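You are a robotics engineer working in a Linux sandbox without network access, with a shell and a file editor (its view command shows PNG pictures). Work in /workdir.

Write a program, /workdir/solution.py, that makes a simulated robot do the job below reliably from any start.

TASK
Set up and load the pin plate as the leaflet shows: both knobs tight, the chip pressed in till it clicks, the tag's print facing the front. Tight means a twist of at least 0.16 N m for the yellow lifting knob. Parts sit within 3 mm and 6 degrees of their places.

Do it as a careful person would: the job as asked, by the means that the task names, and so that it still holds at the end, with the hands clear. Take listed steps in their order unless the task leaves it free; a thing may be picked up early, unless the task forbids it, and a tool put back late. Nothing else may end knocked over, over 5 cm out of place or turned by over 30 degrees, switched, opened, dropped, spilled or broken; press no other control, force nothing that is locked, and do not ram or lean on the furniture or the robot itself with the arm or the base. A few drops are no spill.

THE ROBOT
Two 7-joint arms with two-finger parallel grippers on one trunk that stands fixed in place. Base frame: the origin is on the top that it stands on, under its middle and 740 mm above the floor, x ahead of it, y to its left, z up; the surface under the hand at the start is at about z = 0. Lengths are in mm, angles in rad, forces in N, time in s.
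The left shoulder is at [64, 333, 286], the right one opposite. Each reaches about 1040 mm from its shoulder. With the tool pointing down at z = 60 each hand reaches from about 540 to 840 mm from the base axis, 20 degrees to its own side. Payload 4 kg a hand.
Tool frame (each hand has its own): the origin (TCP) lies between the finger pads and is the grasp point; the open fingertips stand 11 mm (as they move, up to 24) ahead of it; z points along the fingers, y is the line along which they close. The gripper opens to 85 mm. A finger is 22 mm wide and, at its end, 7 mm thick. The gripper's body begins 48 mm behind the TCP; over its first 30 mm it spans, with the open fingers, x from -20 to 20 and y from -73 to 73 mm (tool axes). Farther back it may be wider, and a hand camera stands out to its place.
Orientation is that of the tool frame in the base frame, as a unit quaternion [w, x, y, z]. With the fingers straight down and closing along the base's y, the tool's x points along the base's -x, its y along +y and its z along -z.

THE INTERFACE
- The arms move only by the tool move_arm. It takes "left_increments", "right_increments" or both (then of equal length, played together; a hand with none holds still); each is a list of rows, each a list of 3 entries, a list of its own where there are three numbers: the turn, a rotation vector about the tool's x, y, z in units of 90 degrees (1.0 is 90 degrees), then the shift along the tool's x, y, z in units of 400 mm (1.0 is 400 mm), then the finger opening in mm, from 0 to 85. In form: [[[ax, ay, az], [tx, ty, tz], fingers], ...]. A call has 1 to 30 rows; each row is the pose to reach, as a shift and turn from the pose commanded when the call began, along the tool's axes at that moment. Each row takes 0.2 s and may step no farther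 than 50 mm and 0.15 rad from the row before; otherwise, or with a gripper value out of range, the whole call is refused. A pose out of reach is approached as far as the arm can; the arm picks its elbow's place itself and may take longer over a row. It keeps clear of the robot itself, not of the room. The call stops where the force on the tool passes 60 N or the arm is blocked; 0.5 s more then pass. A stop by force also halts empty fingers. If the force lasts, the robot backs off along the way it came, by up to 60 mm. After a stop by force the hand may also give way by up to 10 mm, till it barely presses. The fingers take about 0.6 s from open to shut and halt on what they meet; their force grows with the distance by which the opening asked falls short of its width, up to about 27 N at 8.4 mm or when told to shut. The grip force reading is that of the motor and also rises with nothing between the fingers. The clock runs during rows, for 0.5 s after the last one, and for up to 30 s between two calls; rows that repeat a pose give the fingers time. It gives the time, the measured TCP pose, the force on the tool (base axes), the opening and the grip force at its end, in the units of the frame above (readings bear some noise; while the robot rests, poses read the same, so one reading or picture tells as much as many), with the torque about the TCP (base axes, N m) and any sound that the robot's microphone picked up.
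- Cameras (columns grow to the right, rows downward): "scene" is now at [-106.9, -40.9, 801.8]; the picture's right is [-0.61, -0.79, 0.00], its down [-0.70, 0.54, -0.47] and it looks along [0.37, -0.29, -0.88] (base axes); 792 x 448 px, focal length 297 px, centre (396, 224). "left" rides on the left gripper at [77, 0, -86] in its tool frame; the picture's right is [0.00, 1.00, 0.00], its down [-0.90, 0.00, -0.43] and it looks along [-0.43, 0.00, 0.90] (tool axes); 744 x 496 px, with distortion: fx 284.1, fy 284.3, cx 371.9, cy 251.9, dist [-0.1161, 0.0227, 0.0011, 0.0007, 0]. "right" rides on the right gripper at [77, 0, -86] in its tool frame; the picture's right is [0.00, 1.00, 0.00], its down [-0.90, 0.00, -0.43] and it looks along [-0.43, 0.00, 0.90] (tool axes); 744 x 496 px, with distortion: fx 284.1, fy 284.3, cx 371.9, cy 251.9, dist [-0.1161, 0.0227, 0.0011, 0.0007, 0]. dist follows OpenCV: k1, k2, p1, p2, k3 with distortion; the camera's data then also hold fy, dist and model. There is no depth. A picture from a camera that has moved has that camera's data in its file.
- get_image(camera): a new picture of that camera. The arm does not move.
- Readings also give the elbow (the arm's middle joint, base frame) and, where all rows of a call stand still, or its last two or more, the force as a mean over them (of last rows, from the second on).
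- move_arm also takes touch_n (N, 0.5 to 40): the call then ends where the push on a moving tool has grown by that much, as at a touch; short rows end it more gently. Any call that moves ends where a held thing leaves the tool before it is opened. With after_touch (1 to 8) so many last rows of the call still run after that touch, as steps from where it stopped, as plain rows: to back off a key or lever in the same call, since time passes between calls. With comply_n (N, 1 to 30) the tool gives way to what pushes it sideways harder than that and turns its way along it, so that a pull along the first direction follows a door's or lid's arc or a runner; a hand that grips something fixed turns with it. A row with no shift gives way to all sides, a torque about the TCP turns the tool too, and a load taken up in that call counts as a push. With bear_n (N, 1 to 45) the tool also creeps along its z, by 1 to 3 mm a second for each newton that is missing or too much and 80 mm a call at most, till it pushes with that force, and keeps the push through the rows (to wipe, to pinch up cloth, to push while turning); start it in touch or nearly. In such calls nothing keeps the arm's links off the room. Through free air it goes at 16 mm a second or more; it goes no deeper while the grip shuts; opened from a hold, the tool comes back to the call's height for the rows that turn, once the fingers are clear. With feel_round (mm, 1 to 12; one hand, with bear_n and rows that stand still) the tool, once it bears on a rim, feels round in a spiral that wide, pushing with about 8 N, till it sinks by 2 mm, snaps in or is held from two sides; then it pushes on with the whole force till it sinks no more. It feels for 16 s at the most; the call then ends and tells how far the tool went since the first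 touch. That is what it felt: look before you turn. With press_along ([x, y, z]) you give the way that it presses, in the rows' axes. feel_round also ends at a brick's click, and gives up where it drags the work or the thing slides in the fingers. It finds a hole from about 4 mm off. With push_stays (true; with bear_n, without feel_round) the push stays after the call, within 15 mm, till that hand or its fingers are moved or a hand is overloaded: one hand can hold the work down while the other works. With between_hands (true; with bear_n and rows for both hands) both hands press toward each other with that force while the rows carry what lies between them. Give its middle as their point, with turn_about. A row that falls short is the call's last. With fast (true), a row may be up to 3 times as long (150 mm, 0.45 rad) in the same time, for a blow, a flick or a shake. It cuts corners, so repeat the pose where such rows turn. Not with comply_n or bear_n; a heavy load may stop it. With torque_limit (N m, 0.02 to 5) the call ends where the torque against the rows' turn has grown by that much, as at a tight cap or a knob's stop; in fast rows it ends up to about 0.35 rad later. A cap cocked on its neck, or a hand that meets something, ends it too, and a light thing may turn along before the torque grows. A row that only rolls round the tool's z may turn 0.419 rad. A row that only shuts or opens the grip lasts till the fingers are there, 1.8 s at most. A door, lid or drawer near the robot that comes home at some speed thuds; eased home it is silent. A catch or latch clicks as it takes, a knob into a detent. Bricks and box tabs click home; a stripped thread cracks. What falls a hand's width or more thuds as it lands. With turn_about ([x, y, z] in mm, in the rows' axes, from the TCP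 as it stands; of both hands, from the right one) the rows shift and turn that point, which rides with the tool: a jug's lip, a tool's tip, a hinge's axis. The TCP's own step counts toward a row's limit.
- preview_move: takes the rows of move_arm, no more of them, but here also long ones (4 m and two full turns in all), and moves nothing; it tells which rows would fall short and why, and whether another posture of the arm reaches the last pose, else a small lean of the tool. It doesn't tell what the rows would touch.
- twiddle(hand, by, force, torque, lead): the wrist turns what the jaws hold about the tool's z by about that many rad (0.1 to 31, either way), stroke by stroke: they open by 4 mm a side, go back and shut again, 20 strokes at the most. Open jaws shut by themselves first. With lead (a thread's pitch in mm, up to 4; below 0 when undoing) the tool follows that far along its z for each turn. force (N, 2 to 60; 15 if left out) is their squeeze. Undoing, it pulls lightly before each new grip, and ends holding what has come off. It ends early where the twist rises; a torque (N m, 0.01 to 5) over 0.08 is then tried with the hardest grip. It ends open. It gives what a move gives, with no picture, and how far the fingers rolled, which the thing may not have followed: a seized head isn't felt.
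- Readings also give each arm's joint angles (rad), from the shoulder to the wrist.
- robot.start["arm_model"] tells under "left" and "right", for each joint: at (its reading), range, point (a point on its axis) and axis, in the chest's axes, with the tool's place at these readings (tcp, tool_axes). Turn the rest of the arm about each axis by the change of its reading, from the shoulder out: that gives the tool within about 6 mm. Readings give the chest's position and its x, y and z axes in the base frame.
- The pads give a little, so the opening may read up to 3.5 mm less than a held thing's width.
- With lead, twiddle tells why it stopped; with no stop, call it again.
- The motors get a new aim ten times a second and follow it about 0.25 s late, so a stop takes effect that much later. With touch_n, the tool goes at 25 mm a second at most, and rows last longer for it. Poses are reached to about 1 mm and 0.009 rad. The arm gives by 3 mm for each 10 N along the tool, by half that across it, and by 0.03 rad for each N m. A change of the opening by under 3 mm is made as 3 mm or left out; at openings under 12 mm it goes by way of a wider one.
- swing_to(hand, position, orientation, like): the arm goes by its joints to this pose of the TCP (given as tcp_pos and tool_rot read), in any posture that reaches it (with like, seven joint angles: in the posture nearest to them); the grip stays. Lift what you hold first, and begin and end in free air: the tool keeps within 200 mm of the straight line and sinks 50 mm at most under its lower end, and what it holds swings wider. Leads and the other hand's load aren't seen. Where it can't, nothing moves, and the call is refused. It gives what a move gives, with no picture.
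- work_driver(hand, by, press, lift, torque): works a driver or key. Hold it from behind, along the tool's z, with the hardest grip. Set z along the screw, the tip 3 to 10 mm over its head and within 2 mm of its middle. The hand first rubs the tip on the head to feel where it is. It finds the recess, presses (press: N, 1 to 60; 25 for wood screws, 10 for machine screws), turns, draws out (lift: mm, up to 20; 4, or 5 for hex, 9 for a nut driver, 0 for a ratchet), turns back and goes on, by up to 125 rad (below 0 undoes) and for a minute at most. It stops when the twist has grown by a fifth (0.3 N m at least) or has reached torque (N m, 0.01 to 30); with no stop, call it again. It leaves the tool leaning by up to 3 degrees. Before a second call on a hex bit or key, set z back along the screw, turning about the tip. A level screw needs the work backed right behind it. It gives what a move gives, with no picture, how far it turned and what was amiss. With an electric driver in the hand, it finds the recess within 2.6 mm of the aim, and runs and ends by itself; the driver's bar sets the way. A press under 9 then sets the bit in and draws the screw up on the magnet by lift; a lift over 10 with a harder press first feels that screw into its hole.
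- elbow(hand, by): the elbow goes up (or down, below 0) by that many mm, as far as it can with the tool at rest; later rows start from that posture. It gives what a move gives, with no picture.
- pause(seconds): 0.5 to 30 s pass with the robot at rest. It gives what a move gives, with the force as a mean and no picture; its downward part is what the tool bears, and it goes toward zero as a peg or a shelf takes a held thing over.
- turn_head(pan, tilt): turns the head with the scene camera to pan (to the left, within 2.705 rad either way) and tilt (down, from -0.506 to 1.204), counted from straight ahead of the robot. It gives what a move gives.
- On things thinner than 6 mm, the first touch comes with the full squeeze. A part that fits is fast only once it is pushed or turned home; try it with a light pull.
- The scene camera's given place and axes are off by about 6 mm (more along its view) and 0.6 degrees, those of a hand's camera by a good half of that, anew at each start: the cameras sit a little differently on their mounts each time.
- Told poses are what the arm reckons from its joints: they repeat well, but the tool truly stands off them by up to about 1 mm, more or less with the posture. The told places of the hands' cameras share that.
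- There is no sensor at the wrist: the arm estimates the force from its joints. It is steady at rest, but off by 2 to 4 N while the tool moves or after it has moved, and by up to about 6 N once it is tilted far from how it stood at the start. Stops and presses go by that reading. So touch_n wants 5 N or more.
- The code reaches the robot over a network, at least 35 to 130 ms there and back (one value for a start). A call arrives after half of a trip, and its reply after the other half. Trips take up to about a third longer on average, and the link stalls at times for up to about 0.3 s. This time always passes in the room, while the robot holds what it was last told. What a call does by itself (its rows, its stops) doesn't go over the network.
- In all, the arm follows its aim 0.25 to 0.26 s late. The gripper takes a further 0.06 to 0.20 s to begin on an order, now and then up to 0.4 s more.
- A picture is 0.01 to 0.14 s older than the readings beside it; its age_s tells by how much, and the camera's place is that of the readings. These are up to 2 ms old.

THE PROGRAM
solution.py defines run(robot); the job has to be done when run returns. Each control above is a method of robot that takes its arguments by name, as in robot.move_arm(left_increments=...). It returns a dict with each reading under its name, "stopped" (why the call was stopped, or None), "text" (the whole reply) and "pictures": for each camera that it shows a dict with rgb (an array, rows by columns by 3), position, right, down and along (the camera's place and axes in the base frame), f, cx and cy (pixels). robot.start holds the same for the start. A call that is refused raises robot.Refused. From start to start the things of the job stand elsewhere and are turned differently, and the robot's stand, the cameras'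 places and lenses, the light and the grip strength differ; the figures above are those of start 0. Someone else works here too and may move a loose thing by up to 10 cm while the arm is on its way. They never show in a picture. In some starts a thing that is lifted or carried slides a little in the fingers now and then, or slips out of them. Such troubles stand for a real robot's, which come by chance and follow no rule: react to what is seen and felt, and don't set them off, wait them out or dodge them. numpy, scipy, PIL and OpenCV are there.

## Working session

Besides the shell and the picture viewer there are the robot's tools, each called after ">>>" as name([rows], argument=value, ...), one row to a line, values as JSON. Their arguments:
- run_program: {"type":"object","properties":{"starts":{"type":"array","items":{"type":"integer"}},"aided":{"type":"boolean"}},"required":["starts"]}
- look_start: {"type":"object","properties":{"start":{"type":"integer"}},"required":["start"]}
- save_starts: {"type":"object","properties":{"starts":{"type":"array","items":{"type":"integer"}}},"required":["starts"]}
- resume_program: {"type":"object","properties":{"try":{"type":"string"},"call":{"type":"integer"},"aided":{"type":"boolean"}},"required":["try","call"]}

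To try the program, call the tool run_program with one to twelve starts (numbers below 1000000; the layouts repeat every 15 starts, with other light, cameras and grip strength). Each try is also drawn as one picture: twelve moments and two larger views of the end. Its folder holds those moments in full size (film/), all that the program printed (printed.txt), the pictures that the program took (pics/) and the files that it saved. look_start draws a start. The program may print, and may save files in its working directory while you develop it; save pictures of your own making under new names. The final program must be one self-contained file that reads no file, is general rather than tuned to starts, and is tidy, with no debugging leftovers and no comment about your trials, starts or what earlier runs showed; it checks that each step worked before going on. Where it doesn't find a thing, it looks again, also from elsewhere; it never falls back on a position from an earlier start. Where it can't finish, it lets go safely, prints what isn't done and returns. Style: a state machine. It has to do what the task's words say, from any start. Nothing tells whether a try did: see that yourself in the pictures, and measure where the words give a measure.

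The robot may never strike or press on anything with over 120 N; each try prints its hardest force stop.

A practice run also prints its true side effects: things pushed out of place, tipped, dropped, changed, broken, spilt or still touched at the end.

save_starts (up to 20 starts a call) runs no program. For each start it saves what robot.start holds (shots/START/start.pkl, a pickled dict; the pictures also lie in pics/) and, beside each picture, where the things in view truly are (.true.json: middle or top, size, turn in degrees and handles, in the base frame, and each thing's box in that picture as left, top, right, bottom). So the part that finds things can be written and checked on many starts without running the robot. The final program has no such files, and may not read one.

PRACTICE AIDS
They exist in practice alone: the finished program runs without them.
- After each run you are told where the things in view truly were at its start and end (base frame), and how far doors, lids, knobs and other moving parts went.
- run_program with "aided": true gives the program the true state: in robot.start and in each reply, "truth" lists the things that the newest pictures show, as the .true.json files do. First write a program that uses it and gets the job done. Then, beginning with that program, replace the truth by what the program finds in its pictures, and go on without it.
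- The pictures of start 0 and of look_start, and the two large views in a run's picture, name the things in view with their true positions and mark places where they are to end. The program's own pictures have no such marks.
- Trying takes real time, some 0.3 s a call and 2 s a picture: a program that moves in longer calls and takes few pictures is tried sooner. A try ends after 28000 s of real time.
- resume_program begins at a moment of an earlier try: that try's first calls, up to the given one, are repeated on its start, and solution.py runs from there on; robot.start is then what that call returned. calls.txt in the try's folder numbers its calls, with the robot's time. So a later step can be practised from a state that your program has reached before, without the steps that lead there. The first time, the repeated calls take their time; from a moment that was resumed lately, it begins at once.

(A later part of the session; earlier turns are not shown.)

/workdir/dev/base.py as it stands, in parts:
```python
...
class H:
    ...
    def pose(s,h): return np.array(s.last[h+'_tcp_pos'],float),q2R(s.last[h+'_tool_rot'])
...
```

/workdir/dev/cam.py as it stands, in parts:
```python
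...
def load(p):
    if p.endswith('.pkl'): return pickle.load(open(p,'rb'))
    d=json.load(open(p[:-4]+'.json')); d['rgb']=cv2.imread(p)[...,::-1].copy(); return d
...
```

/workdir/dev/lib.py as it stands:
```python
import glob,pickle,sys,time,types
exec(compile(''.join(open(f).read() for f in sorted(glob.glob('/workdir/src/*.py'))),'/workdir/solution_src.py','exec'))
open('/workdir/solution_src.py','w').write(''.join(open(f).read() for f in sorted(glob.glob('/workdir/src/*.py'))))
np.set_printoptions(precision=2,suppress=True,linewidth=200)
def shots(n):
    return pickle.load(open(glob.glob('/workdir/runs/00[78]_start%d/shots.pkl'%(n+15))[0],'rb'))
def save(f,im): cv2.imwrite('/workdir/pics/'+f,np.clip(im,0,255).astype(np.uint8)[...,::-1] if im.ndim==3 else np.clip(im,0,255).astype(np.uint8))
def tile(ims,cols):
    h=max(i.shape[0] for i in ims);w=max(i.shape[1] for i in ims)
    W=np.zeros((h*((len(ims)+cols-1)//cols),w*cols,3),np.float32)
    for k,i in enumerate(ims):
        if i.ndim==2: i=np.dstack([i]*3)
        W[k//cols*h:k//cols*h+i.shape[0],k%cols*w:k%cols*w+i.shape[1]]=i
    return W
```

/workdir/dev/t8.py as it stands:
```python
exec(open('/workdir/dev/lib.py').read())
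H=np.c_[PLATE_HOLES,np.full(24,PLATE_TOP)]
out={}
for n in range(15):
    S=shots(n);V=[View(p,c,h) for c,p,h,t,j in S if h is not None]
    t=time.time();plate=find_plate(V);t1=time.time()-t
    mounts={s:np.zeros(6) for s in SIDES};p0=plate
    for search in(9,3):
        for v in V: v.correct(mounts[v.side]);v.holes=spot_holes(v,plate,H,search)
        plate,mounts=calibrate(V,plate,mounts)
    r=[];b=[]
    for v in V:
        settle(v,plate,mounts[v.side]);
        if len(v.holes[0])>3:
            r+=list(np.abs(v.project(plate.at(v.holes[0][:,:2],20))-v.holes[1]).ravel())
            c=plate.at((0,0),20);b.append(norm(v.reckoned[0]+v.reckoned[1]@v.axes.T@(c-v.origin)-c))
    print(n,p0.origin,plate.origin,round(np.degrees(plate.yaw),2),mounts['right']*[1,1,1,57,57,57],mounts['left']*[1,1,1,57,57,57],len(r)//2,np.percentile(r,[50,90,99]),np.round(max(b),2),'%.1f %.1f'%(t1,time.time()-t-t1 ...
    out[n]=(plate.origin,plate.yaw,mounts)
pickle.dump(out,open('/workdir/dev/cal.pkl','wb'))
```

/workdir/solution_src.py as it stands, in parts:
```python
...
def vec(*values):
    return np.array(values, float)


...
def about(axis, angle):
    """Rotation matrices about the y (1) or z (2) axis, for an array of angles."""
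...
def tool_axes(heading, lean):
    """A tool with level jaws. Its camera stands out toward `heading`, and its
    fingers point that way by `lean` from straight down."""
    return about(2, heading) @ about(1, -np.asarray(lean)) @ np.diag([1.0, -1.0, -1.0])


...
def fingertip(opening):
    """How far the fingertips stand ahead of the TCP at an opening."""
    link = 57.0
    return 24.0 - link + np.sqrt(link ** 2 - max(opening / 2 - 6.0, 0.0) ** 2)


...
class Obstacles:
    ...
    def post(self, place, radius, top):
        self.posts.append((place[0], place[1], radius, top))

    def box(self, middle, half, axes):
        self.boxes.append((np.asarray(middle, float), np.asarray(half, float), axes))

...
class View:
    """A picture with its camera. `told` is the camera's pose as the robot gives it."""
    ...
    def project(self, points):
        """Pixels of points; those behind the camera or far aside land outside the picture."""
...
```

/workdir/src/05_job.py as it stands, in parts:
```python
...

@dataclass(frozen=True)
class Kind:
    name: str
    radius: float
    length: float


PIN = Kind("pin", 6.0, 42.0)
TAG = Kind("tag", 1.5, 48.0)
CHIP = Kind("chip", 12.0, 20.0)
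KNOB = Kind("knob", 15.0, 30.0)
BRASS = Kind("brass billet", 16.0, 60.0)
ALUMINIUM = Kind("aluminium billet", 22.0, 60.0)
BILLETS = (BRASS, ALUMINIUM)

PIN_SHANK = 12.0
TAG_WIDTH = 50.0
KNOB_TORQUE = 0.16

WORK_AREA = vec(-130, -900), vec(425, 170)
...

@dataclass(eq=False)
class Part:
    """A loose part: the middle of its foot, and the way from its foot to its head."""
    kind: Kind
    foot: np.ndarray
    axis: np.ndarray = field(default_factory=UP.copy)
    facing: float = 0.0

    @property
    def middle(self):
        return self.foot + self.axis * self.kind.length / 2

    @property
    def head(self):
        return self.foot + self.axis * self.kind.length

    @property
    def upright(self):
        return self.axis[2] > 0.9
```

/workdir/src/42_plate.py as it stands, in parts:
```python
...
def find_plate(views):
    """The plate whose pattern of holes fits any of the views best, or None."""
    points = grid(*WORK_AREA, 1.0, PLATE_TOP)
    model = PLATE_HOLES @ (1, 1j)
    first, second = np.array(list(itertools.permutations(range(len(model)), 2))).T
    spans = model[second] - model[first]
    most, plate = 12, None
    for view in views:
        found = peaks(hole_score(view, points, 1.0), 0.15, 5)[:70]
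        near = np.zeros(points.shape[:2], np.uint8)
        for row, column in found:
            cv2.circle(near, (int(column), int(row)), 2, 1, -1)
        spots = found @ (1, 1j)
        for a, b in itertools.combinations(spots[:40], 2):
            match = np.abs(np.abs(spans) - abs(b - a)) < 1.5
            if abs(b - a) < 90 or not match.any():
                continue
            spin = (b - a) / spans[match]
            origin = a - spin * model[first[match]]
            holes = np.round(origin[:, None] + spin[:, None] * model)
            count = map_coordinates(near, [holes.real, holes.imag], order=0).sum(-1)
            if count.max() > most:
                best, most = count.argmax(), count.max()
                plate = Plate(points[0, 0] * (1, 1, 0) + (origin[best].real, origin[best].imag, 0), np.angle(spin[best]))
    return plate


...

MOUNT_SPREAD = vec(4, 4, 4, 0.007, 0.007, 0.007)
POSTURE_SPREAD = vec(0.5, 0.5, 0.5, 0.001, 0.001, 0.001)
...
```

```bash
cd /workdir && sed -i 's/match = np.abs(np.abs(spans) - abs(b - a)) < 1.5/match = np.abs(np.abs(spans) - abs(b - a)) < 0.05 * abs(b - a)/' src/42_plate.py && sed -i 's/MOUNT_SPREAD = vec(4, 4, 4,/MOUNT_SPREAD = vec(3, 3, 5,/' src/42_plate.py && python3 dev/t8.py
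```

```text
0 [ 200.33 -392.      0.  ] [ 200.67 -390.68   -0.35] -0.05 [-0.02 -0.17 -3.2   0.01 -0.16  0.06] [0.81 2.98 1.37 0.28 0.13 0.21] 199 [0.06 0.16 0.41] 0.55 0.8 1.4
1 [ 204.65 -439.4     0.  ] [ 200.1  -440.97   -0.34] -0.17 [ 2.01  1.13 -1.46 -0.28  0.39 -0.12] [ 1.99  2.36 -0.09 -0.24 -0.32  0.32] 179 [0.07 0.17 0.38] 0.82 0.8 1.4
2 [ 200.77 -384.91    0.  ] [ 199.08 -389.21    0.22] -0.16 [-0.86 -0.18 10.26  0.12  0.53 -0.13] [ 1.69  3.01  2.48  0.32 -0.21  0.1 ] 196 [0.07 0.19 0.28] 0.87 0.8 1.3
3 [ 199.03 -389.49    0.  ] [ 199.18 -390.91   -0.21] -0.02 [ 2.19 -0.26 -4.31 -0.13 -0.03  0.17] [ 1.76 -4.11 -2.12  0.04 -0.06 -0.07] 196 [0.07 0.17 0.34] 1.87 0.8 1.4
4 [ 203.21 -395.96    0.  ] [ 200.98 -389.8    -0.49] 0.03 [-1.46  3.87  1.74 -0.14 -0.15  0.  ] [ 2.97  2.86 -2.48  0.03 -0.22  0.01] 197 [0.07 0.18 0.38] 0.57 0.8 1.6
5 [ 202.05 -392.74    0.  ] [ 201.04 -390.07   -0.08] -0.07 [-1.58  1.25 -0.35 -0.16  0.09 -0.3 ] [ 1.83  2.05  3.44  0.12 -0.22 -0.2 ] 199 [0.06 0.18 0.33] 0.66 0.8 1.2
6 [ 201.08 -387.3     0.  ] [ 199.69 -390.05   -0.41] -0.04 [ 2.24 -0.05 -4.26 -0.21  0.13  0.16] [ 0.29 -1.58 -6.04 -0.15  0.34 -0.13] 203 [0.07 0.17 0.34] 0.6 0.7 1.2
7 [ 198.81 -389.89    0.  ] [ 199.17 -390.44    0.09] -0.08 [-0.34 -0.93 -2.49 -0.15  0.05 -0.17] [ 1.88 -0.13  1.46  0.22 -0.2   0.  ] 198 [0.07 0.18 0.33] 0.65 0.8 1.4
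8 [ 203.38 -496.27    0.  ] [ 200.83 -490.69   -0.45] 0.07 [-0.48  1.55  0.81 -0.75 -0.36  0.18] [ 0.72  2.   -6.74 -0.15 -0.15 -0.4 ] 176 [0.08 0.18 0.36] 0.45 0.7 1.2
9 [ 199.4  -484.93    0.  ] [ 199.24 -490.03   -0.18] -0.07 [ 0.11 -1.09 -9.63 -0.24  0.1  -0.33] [-0.  0. -0.  0. -0.  0.] 133 [0.07 0.18 0.27] 0.32 0.7 0.9
10 [ 200.97 -392.31    0.  ] [ 198.92 -390.5    -0.53] -0.13 [-2.31  1.01 -3.58 -0.15  0.03 -0.17] [ 1.01  0.32 -0.9  -0.06 -0.36  0.24] 188 [0.06 0.18 0.37] 0.54 0.7 1.1
11 [ 199.47 -395.63    0.  ] [ 201.01 -390.24    0.07] -0.13 [-4.68 -1.76  3.82 -0.05 -0.16  0.35] [ 2.86  0.07 -4.1  -0.16  0.23  0.14] 198 [0.07 0.19 0.39] 0.72 0.7 1.3
12 [ 199.27 -391.26    0.  ] [ 201.21 -390.38   -0.25] -0.01 [-1.3   1.63  3.33  0.4   0.37 -0.61] [-1.88  1.67  5.55 -0.04  0.2  -0.3 ] 201 [0.06 0.17 0.29] 1.6 0.7 1.5
13 [ 202.62 -385.34    0.  ] [ 201.25 -388.48   -0.07] -0.05 [ 2.7   0.56  1.03 -0.03 -0.02  0.16] [ 1.9  -1.03  2.92  0.41 -0.12 -0.05] 188 [0.06 0.16 0.25] 1.78 0.8 1.6
14 [ 199.81 -389.      0.  ] [ 199.6  -390.35   -0.29] -0.08 [ 1.97  0.59  2.22  0.   -0.1   0.03] [-2.95  2.28 -1.89 -0.   -0.18  0.02] 197 [0.06 0.17 0.34] 0.52 0.8 1.3
```

```bash
cd /workdir && cat > dev/t9.py <<'E'
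exec(open('/workdir/dev/lib.py').read())
T={}
for n in range(15):
    S=shots(n);D={}
    for c,p,h,t,j in S:
        t=t['things'] if isinstance(t,dict) else t
        for o in t or []: D[(o['name'],tuple(np.round(np.array(o['centre'])/4)))]=o
    T[n]=list(D.values())
    print(n,sum(o['name']=='nest pin' for o in T[n]),[(o['name'][:9],o['centre'],o['yaw']) for o in T[n] if 'pin' not in o['name'] and 'billet' not in o['name']])
pickle.dump(T,open('/workdir/dev/truth.pkl','wb'))
print([o for o in T[0] if 'pin' not in o['name'] and 'billet' not in o['name']])
E
python3 dev/t9.py
```

```text
0 12 [('green ord', [170.0, -650.0, 27.0], 90.0), ('yellow li', [50.0, -654.0, 15.0], -2.0), ('yellow li', [29.0, -158.0, 15.0], 107.0), ('blue data', [106.0, -133.0, 10.0], -167.0), ('blue soft', [300.0, 239.0, 17.0], -90.0), ('blue soft', [220.0, 239.0, 17.0], -90.0), ('drive blo', [300.0, 340.0, 6.0], 90.0), ('blue soft', [140.0, 239.0, 17.0], -90.0), ('leaflet', [-145.0, -371.0, 133.0], 96.0), ('drive blo', [220.0, 340.0, 6.0], 90.0)]
1 12 [('yellow li', [90.0, -729.0, 15.0], 75.0), ('yellow li', [39.0, -234.0, 15.0], 69.0), ('blue data', [174.0, -175.0, 26.0], -174.0), ('blue soft', [300.0, 189.0, 17.0], -90.0), ('blue soft', [140.0, 189.0, 17.0], -90.0), ('leaflet', [-126.0, -488.0, 133.0], 87.0)]
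2 12 [('green ord', [170.0, -650.0, 27.0], 90.0), ('yellow li', [69.0, -676.0, 15.0], 120.0), ('yellow li', [42.0, -199.0, 15.0], 66.0), ('blue data', [168.0, -126.0, 26.0], 94.0), ('blue soft', [300.0, 239.0, 17.0], -90.0)]
3 12 [('green ord', [170.0, -650.0, 27.0], 90.0), ('yellow li', [36.0, -604.0, 15.0], 124.0), ('yellow li', [11.0, -200.0, 15.0], 88.0), ('blue data', [179.0, -125.0, 26.0], 86.0), ('blue soft', [300.0, 239.0, 17.0], -90.0)]
4 12 [('green ord', [170.0, -650.0, 27.0], 90.0), ('yellow li', [16.0, -510.0, 15.0], 149.0), ('yellow li', [32.0, -135.0, 15.0], 94.0), ('blue data', [172.0, -137.0, 26.0], 107.0), ('blue soft', [300.0, 239.0, 17.0], -90.0), ('blue soft', [220.0, 239.0, 17.0], -90.0)]
5 12 [('green ord', [170.0, -650.0, 27.0], 90.0), ('yellow li', [43.0, -560.0, 15.0], 55.0), ('yellow li', [56.0, -152.0, 15.0], 57.0), ('blue data', [176.0, -124.0, 26.0], 85.0), ('blue soft', [300.0, 239.0, 17.0], -90.0), ('blue soft', [220.0, 239.0, 17.0], -90.0), ('drive blo', [300.0, 340.0, 6.0], 90.0), ('leaflet', [-125.0, -467.0, 133.0], 95.0), ('blue soft', [140.0, 239.0, 17.0], -90.0)]
6 12 [('green ord', [170.0, -650.0, 27.0], 90.0), ('yellow li', [33.0, -532.0, 15.0], 96.0), ('yellow li', [93.0, -118.0, 15.0], -169.0), ('blue data', [170.0, -124.0, 26.0], 90.0), ('blue soft', [300.0, 239.0, 17.0], -90.0)]
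7 12 [('green ord', [170.0, -650.0, 27.0], 90.0), ('yellow li', [85.0, -526.0, 15.0], 131.0), ('yellow li', [-40.0, -186.0, 15.0], 63.0), ('blue data', [172.0, -130.0, 26.0], 90.0), ('blue soft', [300.0, 239.0, 17.0], -90.0), ('blue soft', [220.0, 239.0, 17.0], -90.0)]
8 12 [('green ord', [170.0, -750.0, 27.0], 90.0), ('yellow li', [7.0, -745.0, 15.0], 91.0), ('yellow li', [78.0, -228.0, 15.0], 96.0), ('blue data', [162.0, -231.0, 26.0], 21.0), ('blue soft', [300.0, 139.0, 17.0], -90.0), ('drive blo', [300.0, 240.0, 6.0], 90.0), ('blue soft', [220.0, 139.0, 17.0], -90.0), ('drive blo', [220.0, 240.0, 6.0], 90.0)]
9 12 [('green ord', [170.0, -750.0, 27.0], 90.0), ('yellow li', [67.0, -751.0, 15.0], 96.0), ('yellow li', [94.0, -215.0, 15.0], 68.0), ('blue data', [171.0, -230.0, 26.0], 88.0), ('blue soft', [300.0, 139.0, 17.0], -90.0), ('drive blo', [300.0, 240.0, 6.0], 90.0)]
10 12 [('green ord', [170.0, -650.0, 27.0], 90.0), ('yellow li', [44.0, -617.0, 15.0], 82.0), ('yellow li', [135.0, -214.0, 15.0], 28.0)]
11 12 [('green ord', [170.0, -650.0, 27.0], 90.0), ('yellow li', [87.0, -668.0, 15.0], 55.0), ('yellow li', [56.0, -193.0, 15.0], 82.0), ('blue data', [175.0, -116.0, 26.0], 64.0), ('blue soft', [300.0, 239.0, 17.0], -90.0)]
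12 12 [('green ord', [170.0, -650.0, 27.0], 90.0), ('yellow li', [117.0, -665.0, 15.0], 73.0), ('yellow li', [90.0, -161.0, 15.0], 84.0), ('blue data', [96.0, -122.0, 10.0], 1.0), ('blue soft', [300.0, 239.0, 17.0], -90.0)]
13 12 [('green ord', [170.0, -650.0, 27.0], 90.0), ('yellow li', [32.0, -558.0, 15.0], 74.0), ('yellow li', [105.0, -193.0, 15.0], 112.0), ('blue data', [175.0, -149.0, 26.0], 129.0), ('blue soft', [300.0, 239.0, 17.0], -90.0)]
14 12 [('green ord', [170.0, -650.0, 27.0], 90.0), ('yellow li', [-1.0, -608.0, 15.0], 75.0), ('yellow li', [65.0, -143.0, 15.0], 82.0), ('blue data', [172.0, -130.0, 26.0], 90.0), ('blue soft', [300.0, 239.0, 17.0], -90.0)]
[{'name': 'green order tag', 'centre': [170.0, -650.0, 27.0], 'size': [50.0, 3.0, 48.0], 'yaw': 90.0, 'tilt': 0, 'foot_top_z': [3.0, 51.0]}, {'name': 'yellow lifting knob', 'centre': [50.0, -654.0, 15.0], 'size': [30.0, 30.0, 30.0], 'yaw': -2.0, 'tilt': 0, 'foot_top_z': [0.0, 30.0]}, {'name': 'yellow lifting knob', 'centre': [29.0, -158.0, 15.0], 'size': [30.0, 30.0, 30.0], 'yaw': 107.0, 'tilt': 0, 'foot_top_z': [0.0, 30.0]}, {'name': 'blue data chip', 'centre': [106.0, -133.0, 10.0], 'size': [24.0, 24.0, 20.0], 'yaw': -167.0, 'tilt': 180, 'foot_top_z': [0.0, 20.0]}, {'name': 'blue soft jaw', 'centre': [300.0, 239.0, 17.0], 'size': [59.0, 30.0, 34.0], 'yaw': -90.0, 'tilt': 0, 'foot_top_z': [0.0, 34.0]}, {'name': 'blue soft jaw', 'centre': [220.0, 239.0, 17.0], 'size': [59.0, 30.0, 34.0], 'yaw': -90.0, 'tilt': 0, 'foot_top_z': [0.0, 34.0]}, {'name': 'drive block', 'centre': [300.0, 340.0, 6.0], 'size': [12.0, 22.0, 12.0], 'yaw': 90.0, 'tilt': 0, 'foot_top_z': [0.0, 12.0]}, {'name': 'blue soft jaw', 'centre': [140.0, 239.0, 17.0], 'size': [59.0, 30.0, 34.0], 'yaw': -90.0, 'tilt': 0, 'foot_top_z': [0.0, 34.0]},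 {'name': 'leaflet', 'centre': [-145.0, -371.0, 133.0], 'size': [420.0, 193.0, 265.0], 'yaw': 96.0, 'tilt': 0, 'foot_top_z': [0.0, 265.0]}, {'name': 'drive block', 'centre': [220.0, 340.0, 6.0], 'size': [12.0, 22.0, 12.0], 'yaw': 90.0, 'tilt': 0, 'foot_top_z': [0.0, 12.0]}]
```

```bash
cd /workdir && cat > dev/t10.py <<'E'
exec(open('/workdir/dev/lib.py').read())
T=pickle.load(open('/workdir/dev/truth.pkl','rb'))
for n in T: print(n,[(o['name'][:9],o['tilt'],o['foot_top_z']) for o in T[n] if o['tilt']], [(o['centre'],o['size'],o['yaw']) for o in T[n] if o['name']=='leaflet'])
ims=[]
for n,name in[(0,'blue data'),(12,'blue data'),(3,'blue data'),(13,'blue data'),(0,'yellow'),(13,'yellow')]:
    o=[o for o in T[n] if o['name'].startswith(name)][0];L=[]
    for c,p,h,t,j in shots(n):
        if h is None: continue
        v=View(p,c,h);u=v.project(np.array(o['centre']))
        if 25<u[0]<719 and 25<u[1]<470 and v.free[int(u[1]),int(u[0])]:
            u=u.astype(int);L.append(cv2.resize(v.rgb[u[1]-25:u[1]+25,u[0]-25:u[0]+25],None,fx=5,fy=5,interpolation=cv2.INTER_CUBIC))
    ims+=(L+[np.zeros((1,1,3))]*6)[:6]
save('m.png',tile(ims,6))
E
python3 dev/t10.py
```

```text
0 [('blue data', 180, [0.0, 20.0])] [([-145.0, -371.0, 133.0], [420.0, 193.0, 265.0], 96.0)]
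1 [] [([-126.0, -488.0, 133.0], [420.0, 193.0, 265.0], 87.0)]
2 [('nest pin', 90, [-2.0, 14.0])] []
3 [] []
4 [] []
5 [('nest pin', 90, [-1.0, 13.0])] [([-125.0, -467.0, 133.0], [420.0, 193.0, 265.0], 95.0)]
6 [] []
7 [('nest pin', 90, [-1.0, 13.0])] []
8 [] []
9 [('nest pin', 90, [-2.0, 14.0])] []
10 [] []
11 [] []
12 [('blue data', 180, [0.0, 20.0])] []
13 [] []
14 [] []
```

View /workdir/pics/m.png

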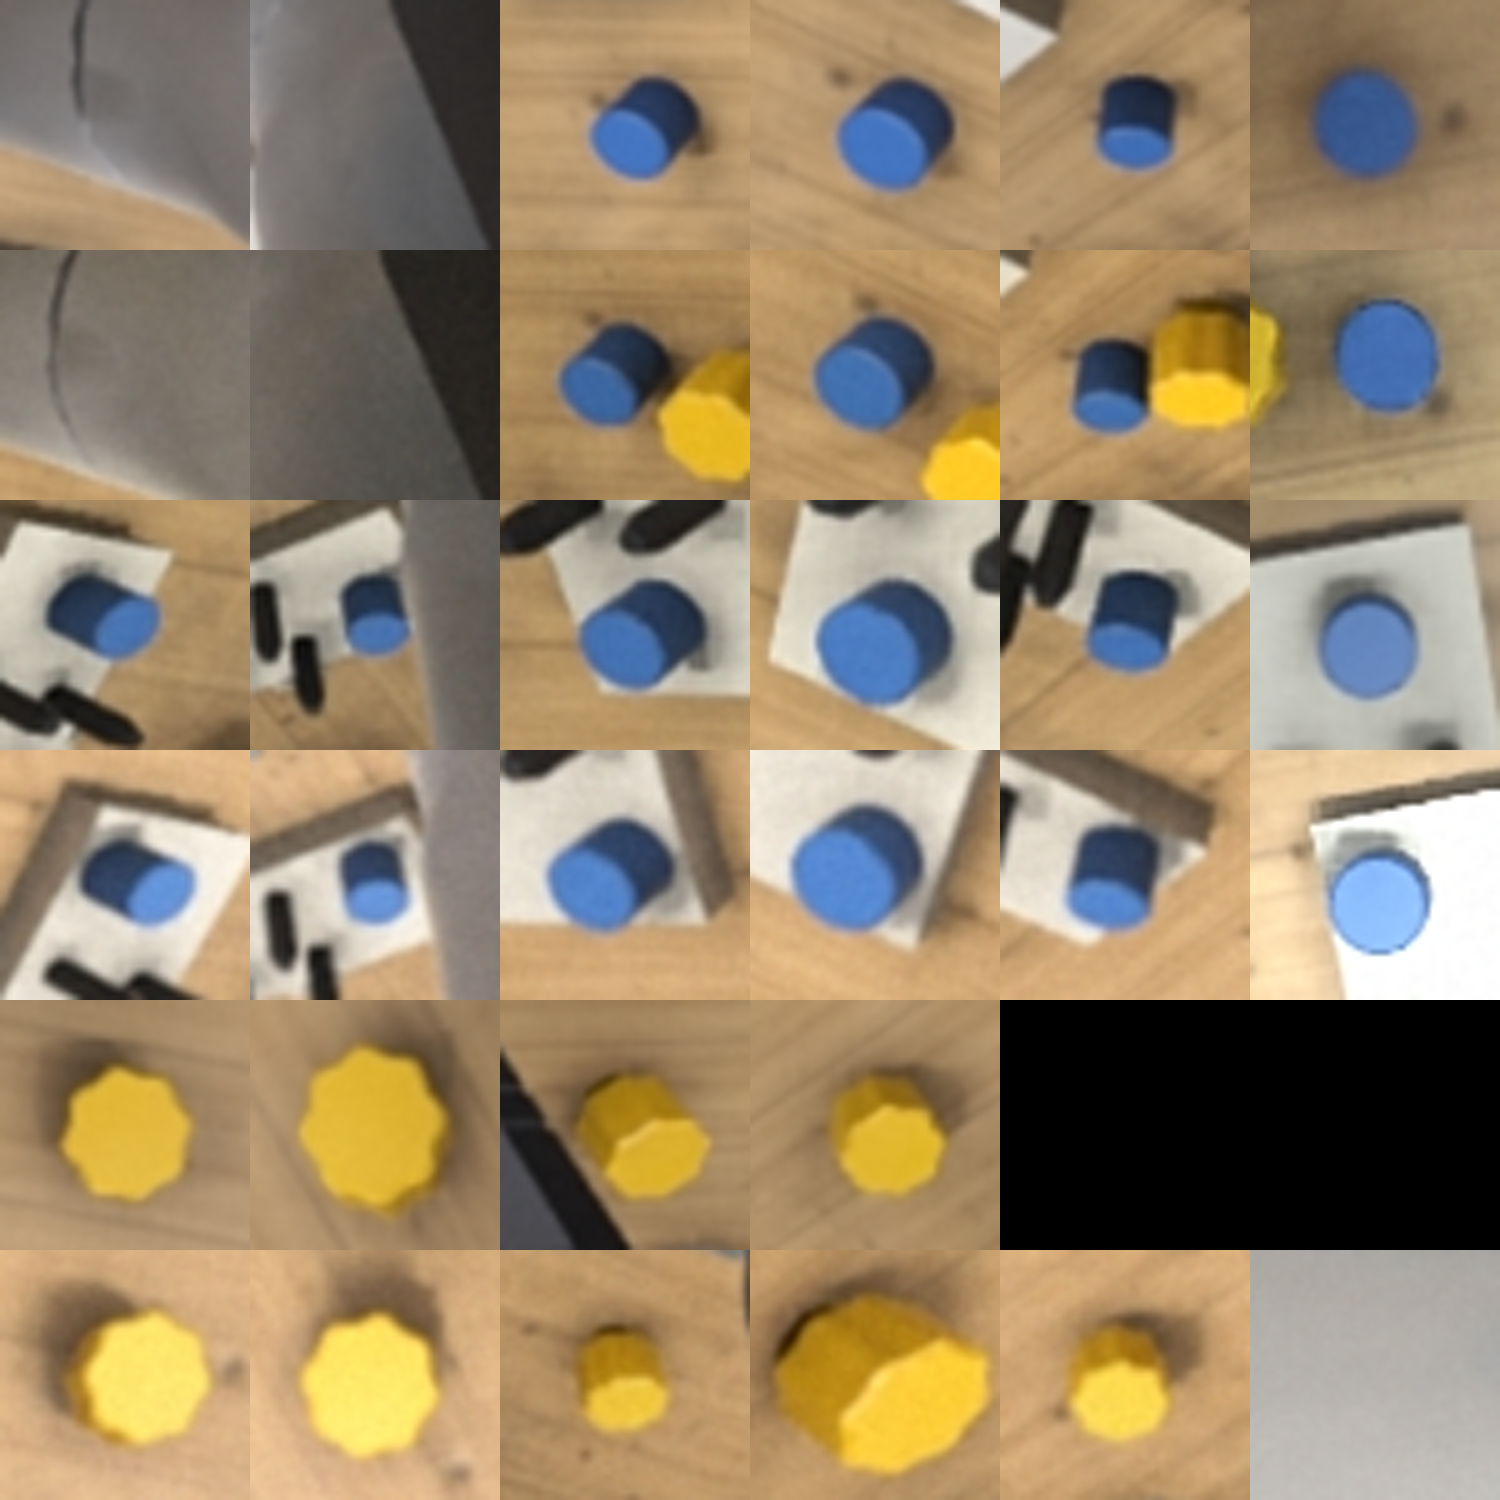

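```bash
cd /workdir && python3 - <<'E'
s=open('src/05_job.py').read()
a=s.index('@dataclass(frozen=True)');b=s.index('PIN_SHANK')
s=s[:a]+'''@dataclass(frozen=True)
class Kind:
    """A kind of part. The fingers may take it from `bare` to `shoulder` above its foot."""
    name: str
    radius: float
    length: float
    bare: float
    shoulder: float


PIN = Kind("pin", 6.0, 42.0, 15.0, 36.0)
TAG = Kind("tag", 1.5, 48.0, 22.0, 48.0)
CHIP = Kind("chip", 12.0, 20.0, 10.0, 20.0)
KNOB = Kind("knob", 15.0, 30.0, 9.0, 30.0)
BRASS = Kind("brass billet", 16.0, 60.0, 34.0, 60.0)
ALUMINIUM = Kind("aluminium billet", 22.0, 60.0, 34.0, 60.0)
BILLETS = (BRASS, ALUMINIUM)

'''+s[b:]
a=s.index('@dataclass(eq=False)\nclass Part')
s=s[:a]+'''@dataclass(eq=False)
class Part:
    """A part: the middle of its foot, and its axes. Its z runs from foot to head; a tag's x is out of its print."""
    kind: Kind
    foot: np.ndarray
    frame: np.ndarray = field(default_factory=lambda: np.eye(3))

    @property
    def axis(self):
        return self.frame[:, 2]

    @property
    def middle(self):
        return self.foot + self.axis * self.kind.length / 2

    @property
    def head(self):
        return self.foot + self.axis * self.kind.length

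    @property
    def upright(self):
        return self.axis[2] > 0.9

    def balls(self):
        """Balls (x, y, z, radius) that cover it."""
        kind = self.kind
        across, radius = ((-20, -10, 0, 10, 20), 7.0) if kind is TAG else ((0,), 1.15 * kind.radius)
        heights = np.linspace(0.55 * radius, kind.length - 0.55 * radius, int(kind.length / radius) + 1)
        return np.array([(*(self.foot + self.frame @ vec(0, y, z)), radius) for y in across for z in heights])

    def block(self, obstacles):
        kind = self.kind
        if kind is TAG:
            obstacles.box(self.middle, (2, TAG_WIDTH / 2, kind.length / 2), self.frame)
        elif self.upright:
            obstacles.post(self.middle, kind.radius, self.head[2])
        else:
            obstacles.box(self.middle, (kind.radius, kind.radius, kind.length / 2), self.frame)


'''
open('src/05_job.py','w').write(s)
E
cat > src/25_grasp.py <<'E'
# ------------------------------------------------------------------ grasps

PAD_HALF_WIDTH, PAD_LENGTH = 11.0, 37.0
HEADINGS = np.radians(np.arange(0, 360, 15))


@dataclass
class Grasp:
    """A part as it sits in the jaws (in the tool frame), and the width that they take it by."""
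    part: Part
    width: float

    def poses(self, part):
        """The tool poses, with level jaws and from above, that hold it where `part` is."""
        spins = np.zeros(1) if part.kind is TAG else HEADINGS
        axes = part.frame @ about(2, spins) @ self.part.frame.T
        axes = axes[(np.abs(axes[:, 2, 1]) < 0.2) & (axes[:, 2, 2] < -0.3)]
        return part.foot - axes @ self.part.foot, axes

    def carried(self, pos, axes):
        """Where the part is with the tool at this pose."""
        return Part(self.part.kind, pos + axes @ self.part.foot, axes @ self.part.frame)


def make_grasp(kind, lean, heading, stands):
    """The firmest hold that would have the tool at this lean and heading over an upright
    part, and that keeps the fingertips off the ground wherever it `stands`. None if too slight."""
    frame = tool_axes(heading, lean).T
    width = TAG_WIDTH if kind is TAG and abs(np.cos(heading)) > 0.5 else 2 * kind.radius
    tip = fingertip(width)
    axis = frame[:, 2]
    feet = np.stack(np.meshgrid(np.arange(-60, 60.5), [0.0], np.arange(-20, 85.5)), -1).reshape(-1, 3)
    corners = vec((-PAD_HALF_WIDTH, 0, tip), (PAD_HALF_WIDTH, 0, tip)) - feet[:, None, :]
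    allowed = (corners @ axis).min(-1) >= kind.bare
    for part in stands:
        _, axes = Grasp(Part(kind, np.zeros(3), frame), width).poses(part)
        if not len(axes):
            return None
        if not part.upright:
            allowed &= (corners @ axes[0, 2]).min(-1) >= 1.2 - kind.radius
    feet = feet[allowed]
    line = feet[:, None, :] + np.arange(kind.bare - 3, kind.shoulder + 0.5)[:, None] * axis
    inside = np.minimum(PAD_HALF_WIDTH - np.abs(line[..., 0]), PAD_LENGTH / 2 - np.abs(line[..., 2] - tip + PAD_LENGTH / 2))
    hold = np.clip(inside + 0.5, 0, 3.5).sum(-1) + 0.1 * np.maximum(inside, 0).sum(-1) + 0.01 * feet[:, 2]
    if not len(hold) or hold.max() < 12:
        return None
    return Grasp(Part(kind, feet[hold.argmax()], frame), width)


E
cat > dev/t11.py <<'E'
exec(open('/workdir/dev/lib.py').read())
for k in (PIN,TAG,CHIP,KNOB,BRASS):
  for l in (-40,0,10,20,30,45,60):
    g=make_grasp(k,np.radians(l),np.pi/2 if k is TAG else 0,[Part(k,np.zeros(3))])
    if g: print(k.name,l,g.part.foot,g.part.head,g.part.foot+g.part.axis*k.shoulder)
P=Part(PIN,vec(0,0,6),about(1,np.pi/2))
for l in(-60,-45,-30,30,45,60,65):
    g=make_grasp(PIN,np.radians(l),0,[P]);print(l,g and (g.part.foot,g.poses(P)[0]))
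E
python3 dev/t11.py
```

```text
pin -40 [21.  0. 36.] [-6.    0.    3.83] [-2.14  0.    8.42]
pin 0 [ 0.  0. 39.] [ 0.  0. -3.] [0. 0. 3.]
pin 10 [-7.  0. 40.] [ 0.29  0.   -1.36] [-0.75  0.    4.55]
pin 20 [-14.   0.  39.] [ 0.36  0.   -0.47] [-1.69  0.    5.17]
pin 30 [-17.   0.  38.] [4.   0.   1.63] [1.   0.   6.82]
pin 45 [-22.   0.  35.] [7.7 0.  5.3] [3.46 0.   9.54]
pin 60 [-25.   0.  30.] [11.37  0.    9.  ] [ 6.18  0.   12.  ]
tag -40 [25.  0. 41.] [-5.85  0.    4.23] [-5.85  0.    4.23]
tag 0 [ 0.  0. 46.] [ 0.  0. -2.] [ 0.  0. -2.]
tag 10 [-8.  0. 47.] [ 0.34  0.   -0.27] [ 0.34  0.   -0.27]
tag 20 [-15.   0.  46.] [1.42 0.   0.89] [1.42 0.   0.89]
tag 30 [-21.   0.  44.] [3.   0.   2.43] [3.   0.   2.43]
tag 45 [-27.   0.  40.] [6.94 0.   6.06] [6.94 0.   6.06]
tag 60 [-32.   0.  32.] [9.57 0.   8.  ] [9.57 0.   8.  ]
chip -40 [17.  0. 32.] [ 4.14  0.   16.68] [ 4.14  0.   16.68]
chip 0 [-1.  0. 34.] [-1.  0. 14.] [-1.  0. 14.]
chip 10 [-11.   0.  34.] [-7.53  0.   14.3 ] [-7.53  0.   14.3 ]
chip 20 [-12.   0.  34.] [-5.16  0.   15.21] [-5.16  0.   15.21]
chip 30 [-15.   0.  33.] [-5.    0.   15.68] [-5.    0.   15.68]
chip 45 [-18.   0.  31.] [-3.86  0.   16.86] [-3.86  0.   16.86]
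chip 60 [-21.   0.  27.] [-3.68  0.   17.  ] [-3.68  0.   17.  ]
knob -40 [17.  0. 30.] [-2.28  0.    7.02] [-2.28  0.    7.02]
knob 0 [ 0.  0. 33.] [0. 0. 3.] [0. 0. 3.]
knob 10 [-8.  0. 33.] [-2.79  0.    3.46] [-2.79  0.    3.46]
knob 20 [-11.   0.  33.] [-0.74  0.    4.81] [-0.74  0.    4.81]
knob 30 [-14.   0.  32.] [1.   0.   6.02] [1.   0.   6.02]
knob 45 [-18.   0.  30.] [3.21 0.   8.79] [3.21 0.   8.79]
knob 60 [-20.   0.  26.] [ 5.98  0.   11.  ] [ 5.98  0.   11.  ]
brass billet -40 [33.  0. 50.] [-5.57  0.    4.04] [-5.57  0.    4.04]
brass billet 0 [ 0.  0. 58.] [ 0.  0. -2.] [ 0.  0. -2.]
brass billet 10 [-9.  0. 58.] [ 1.42  0.   -1.09] [ 1.42  0.   -1.09]
brass billet 20 [-21.   0.  56.] [-0.48  0.   -0.38] [-0.48  0.   -0.38]
brass billet 30 [-28.   0.  53.] [2.   0.   1.04] [2.   0.   1.04]
brass billet 45 [-36.   0.  48.] [6.43 0.   5.57] [6.43 0.   5.57]
brass billet 60 [-42.   0.  38.] [9.96 0.   8.  ] [9.96 0.   8.  ]
-60 (array([21.,  0., 37.]), array([[36.69,  0.  , 27.54]]))
-45 (array([14.,  0., 43.]), array([[40.31,  0.  , 26.51]]))
-30 (array([ 7.,  0., 46.]), array([[43.34,  0.  , 22.94]]))
30 (array([-7.,  0., 46.]), array([[43.34,  0.  , 22.94]]))
45 (array([-14.,   0.,  43.]), array([[40.31,  0.  , 26.51]]))
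60 (array([-21.,   0.,  37.]), array([[36.69,  0.  , 27.54]]))
65 (array([-23.,   0.,  35.]), array([[35.64,  0.  , 28.  ]]))
```

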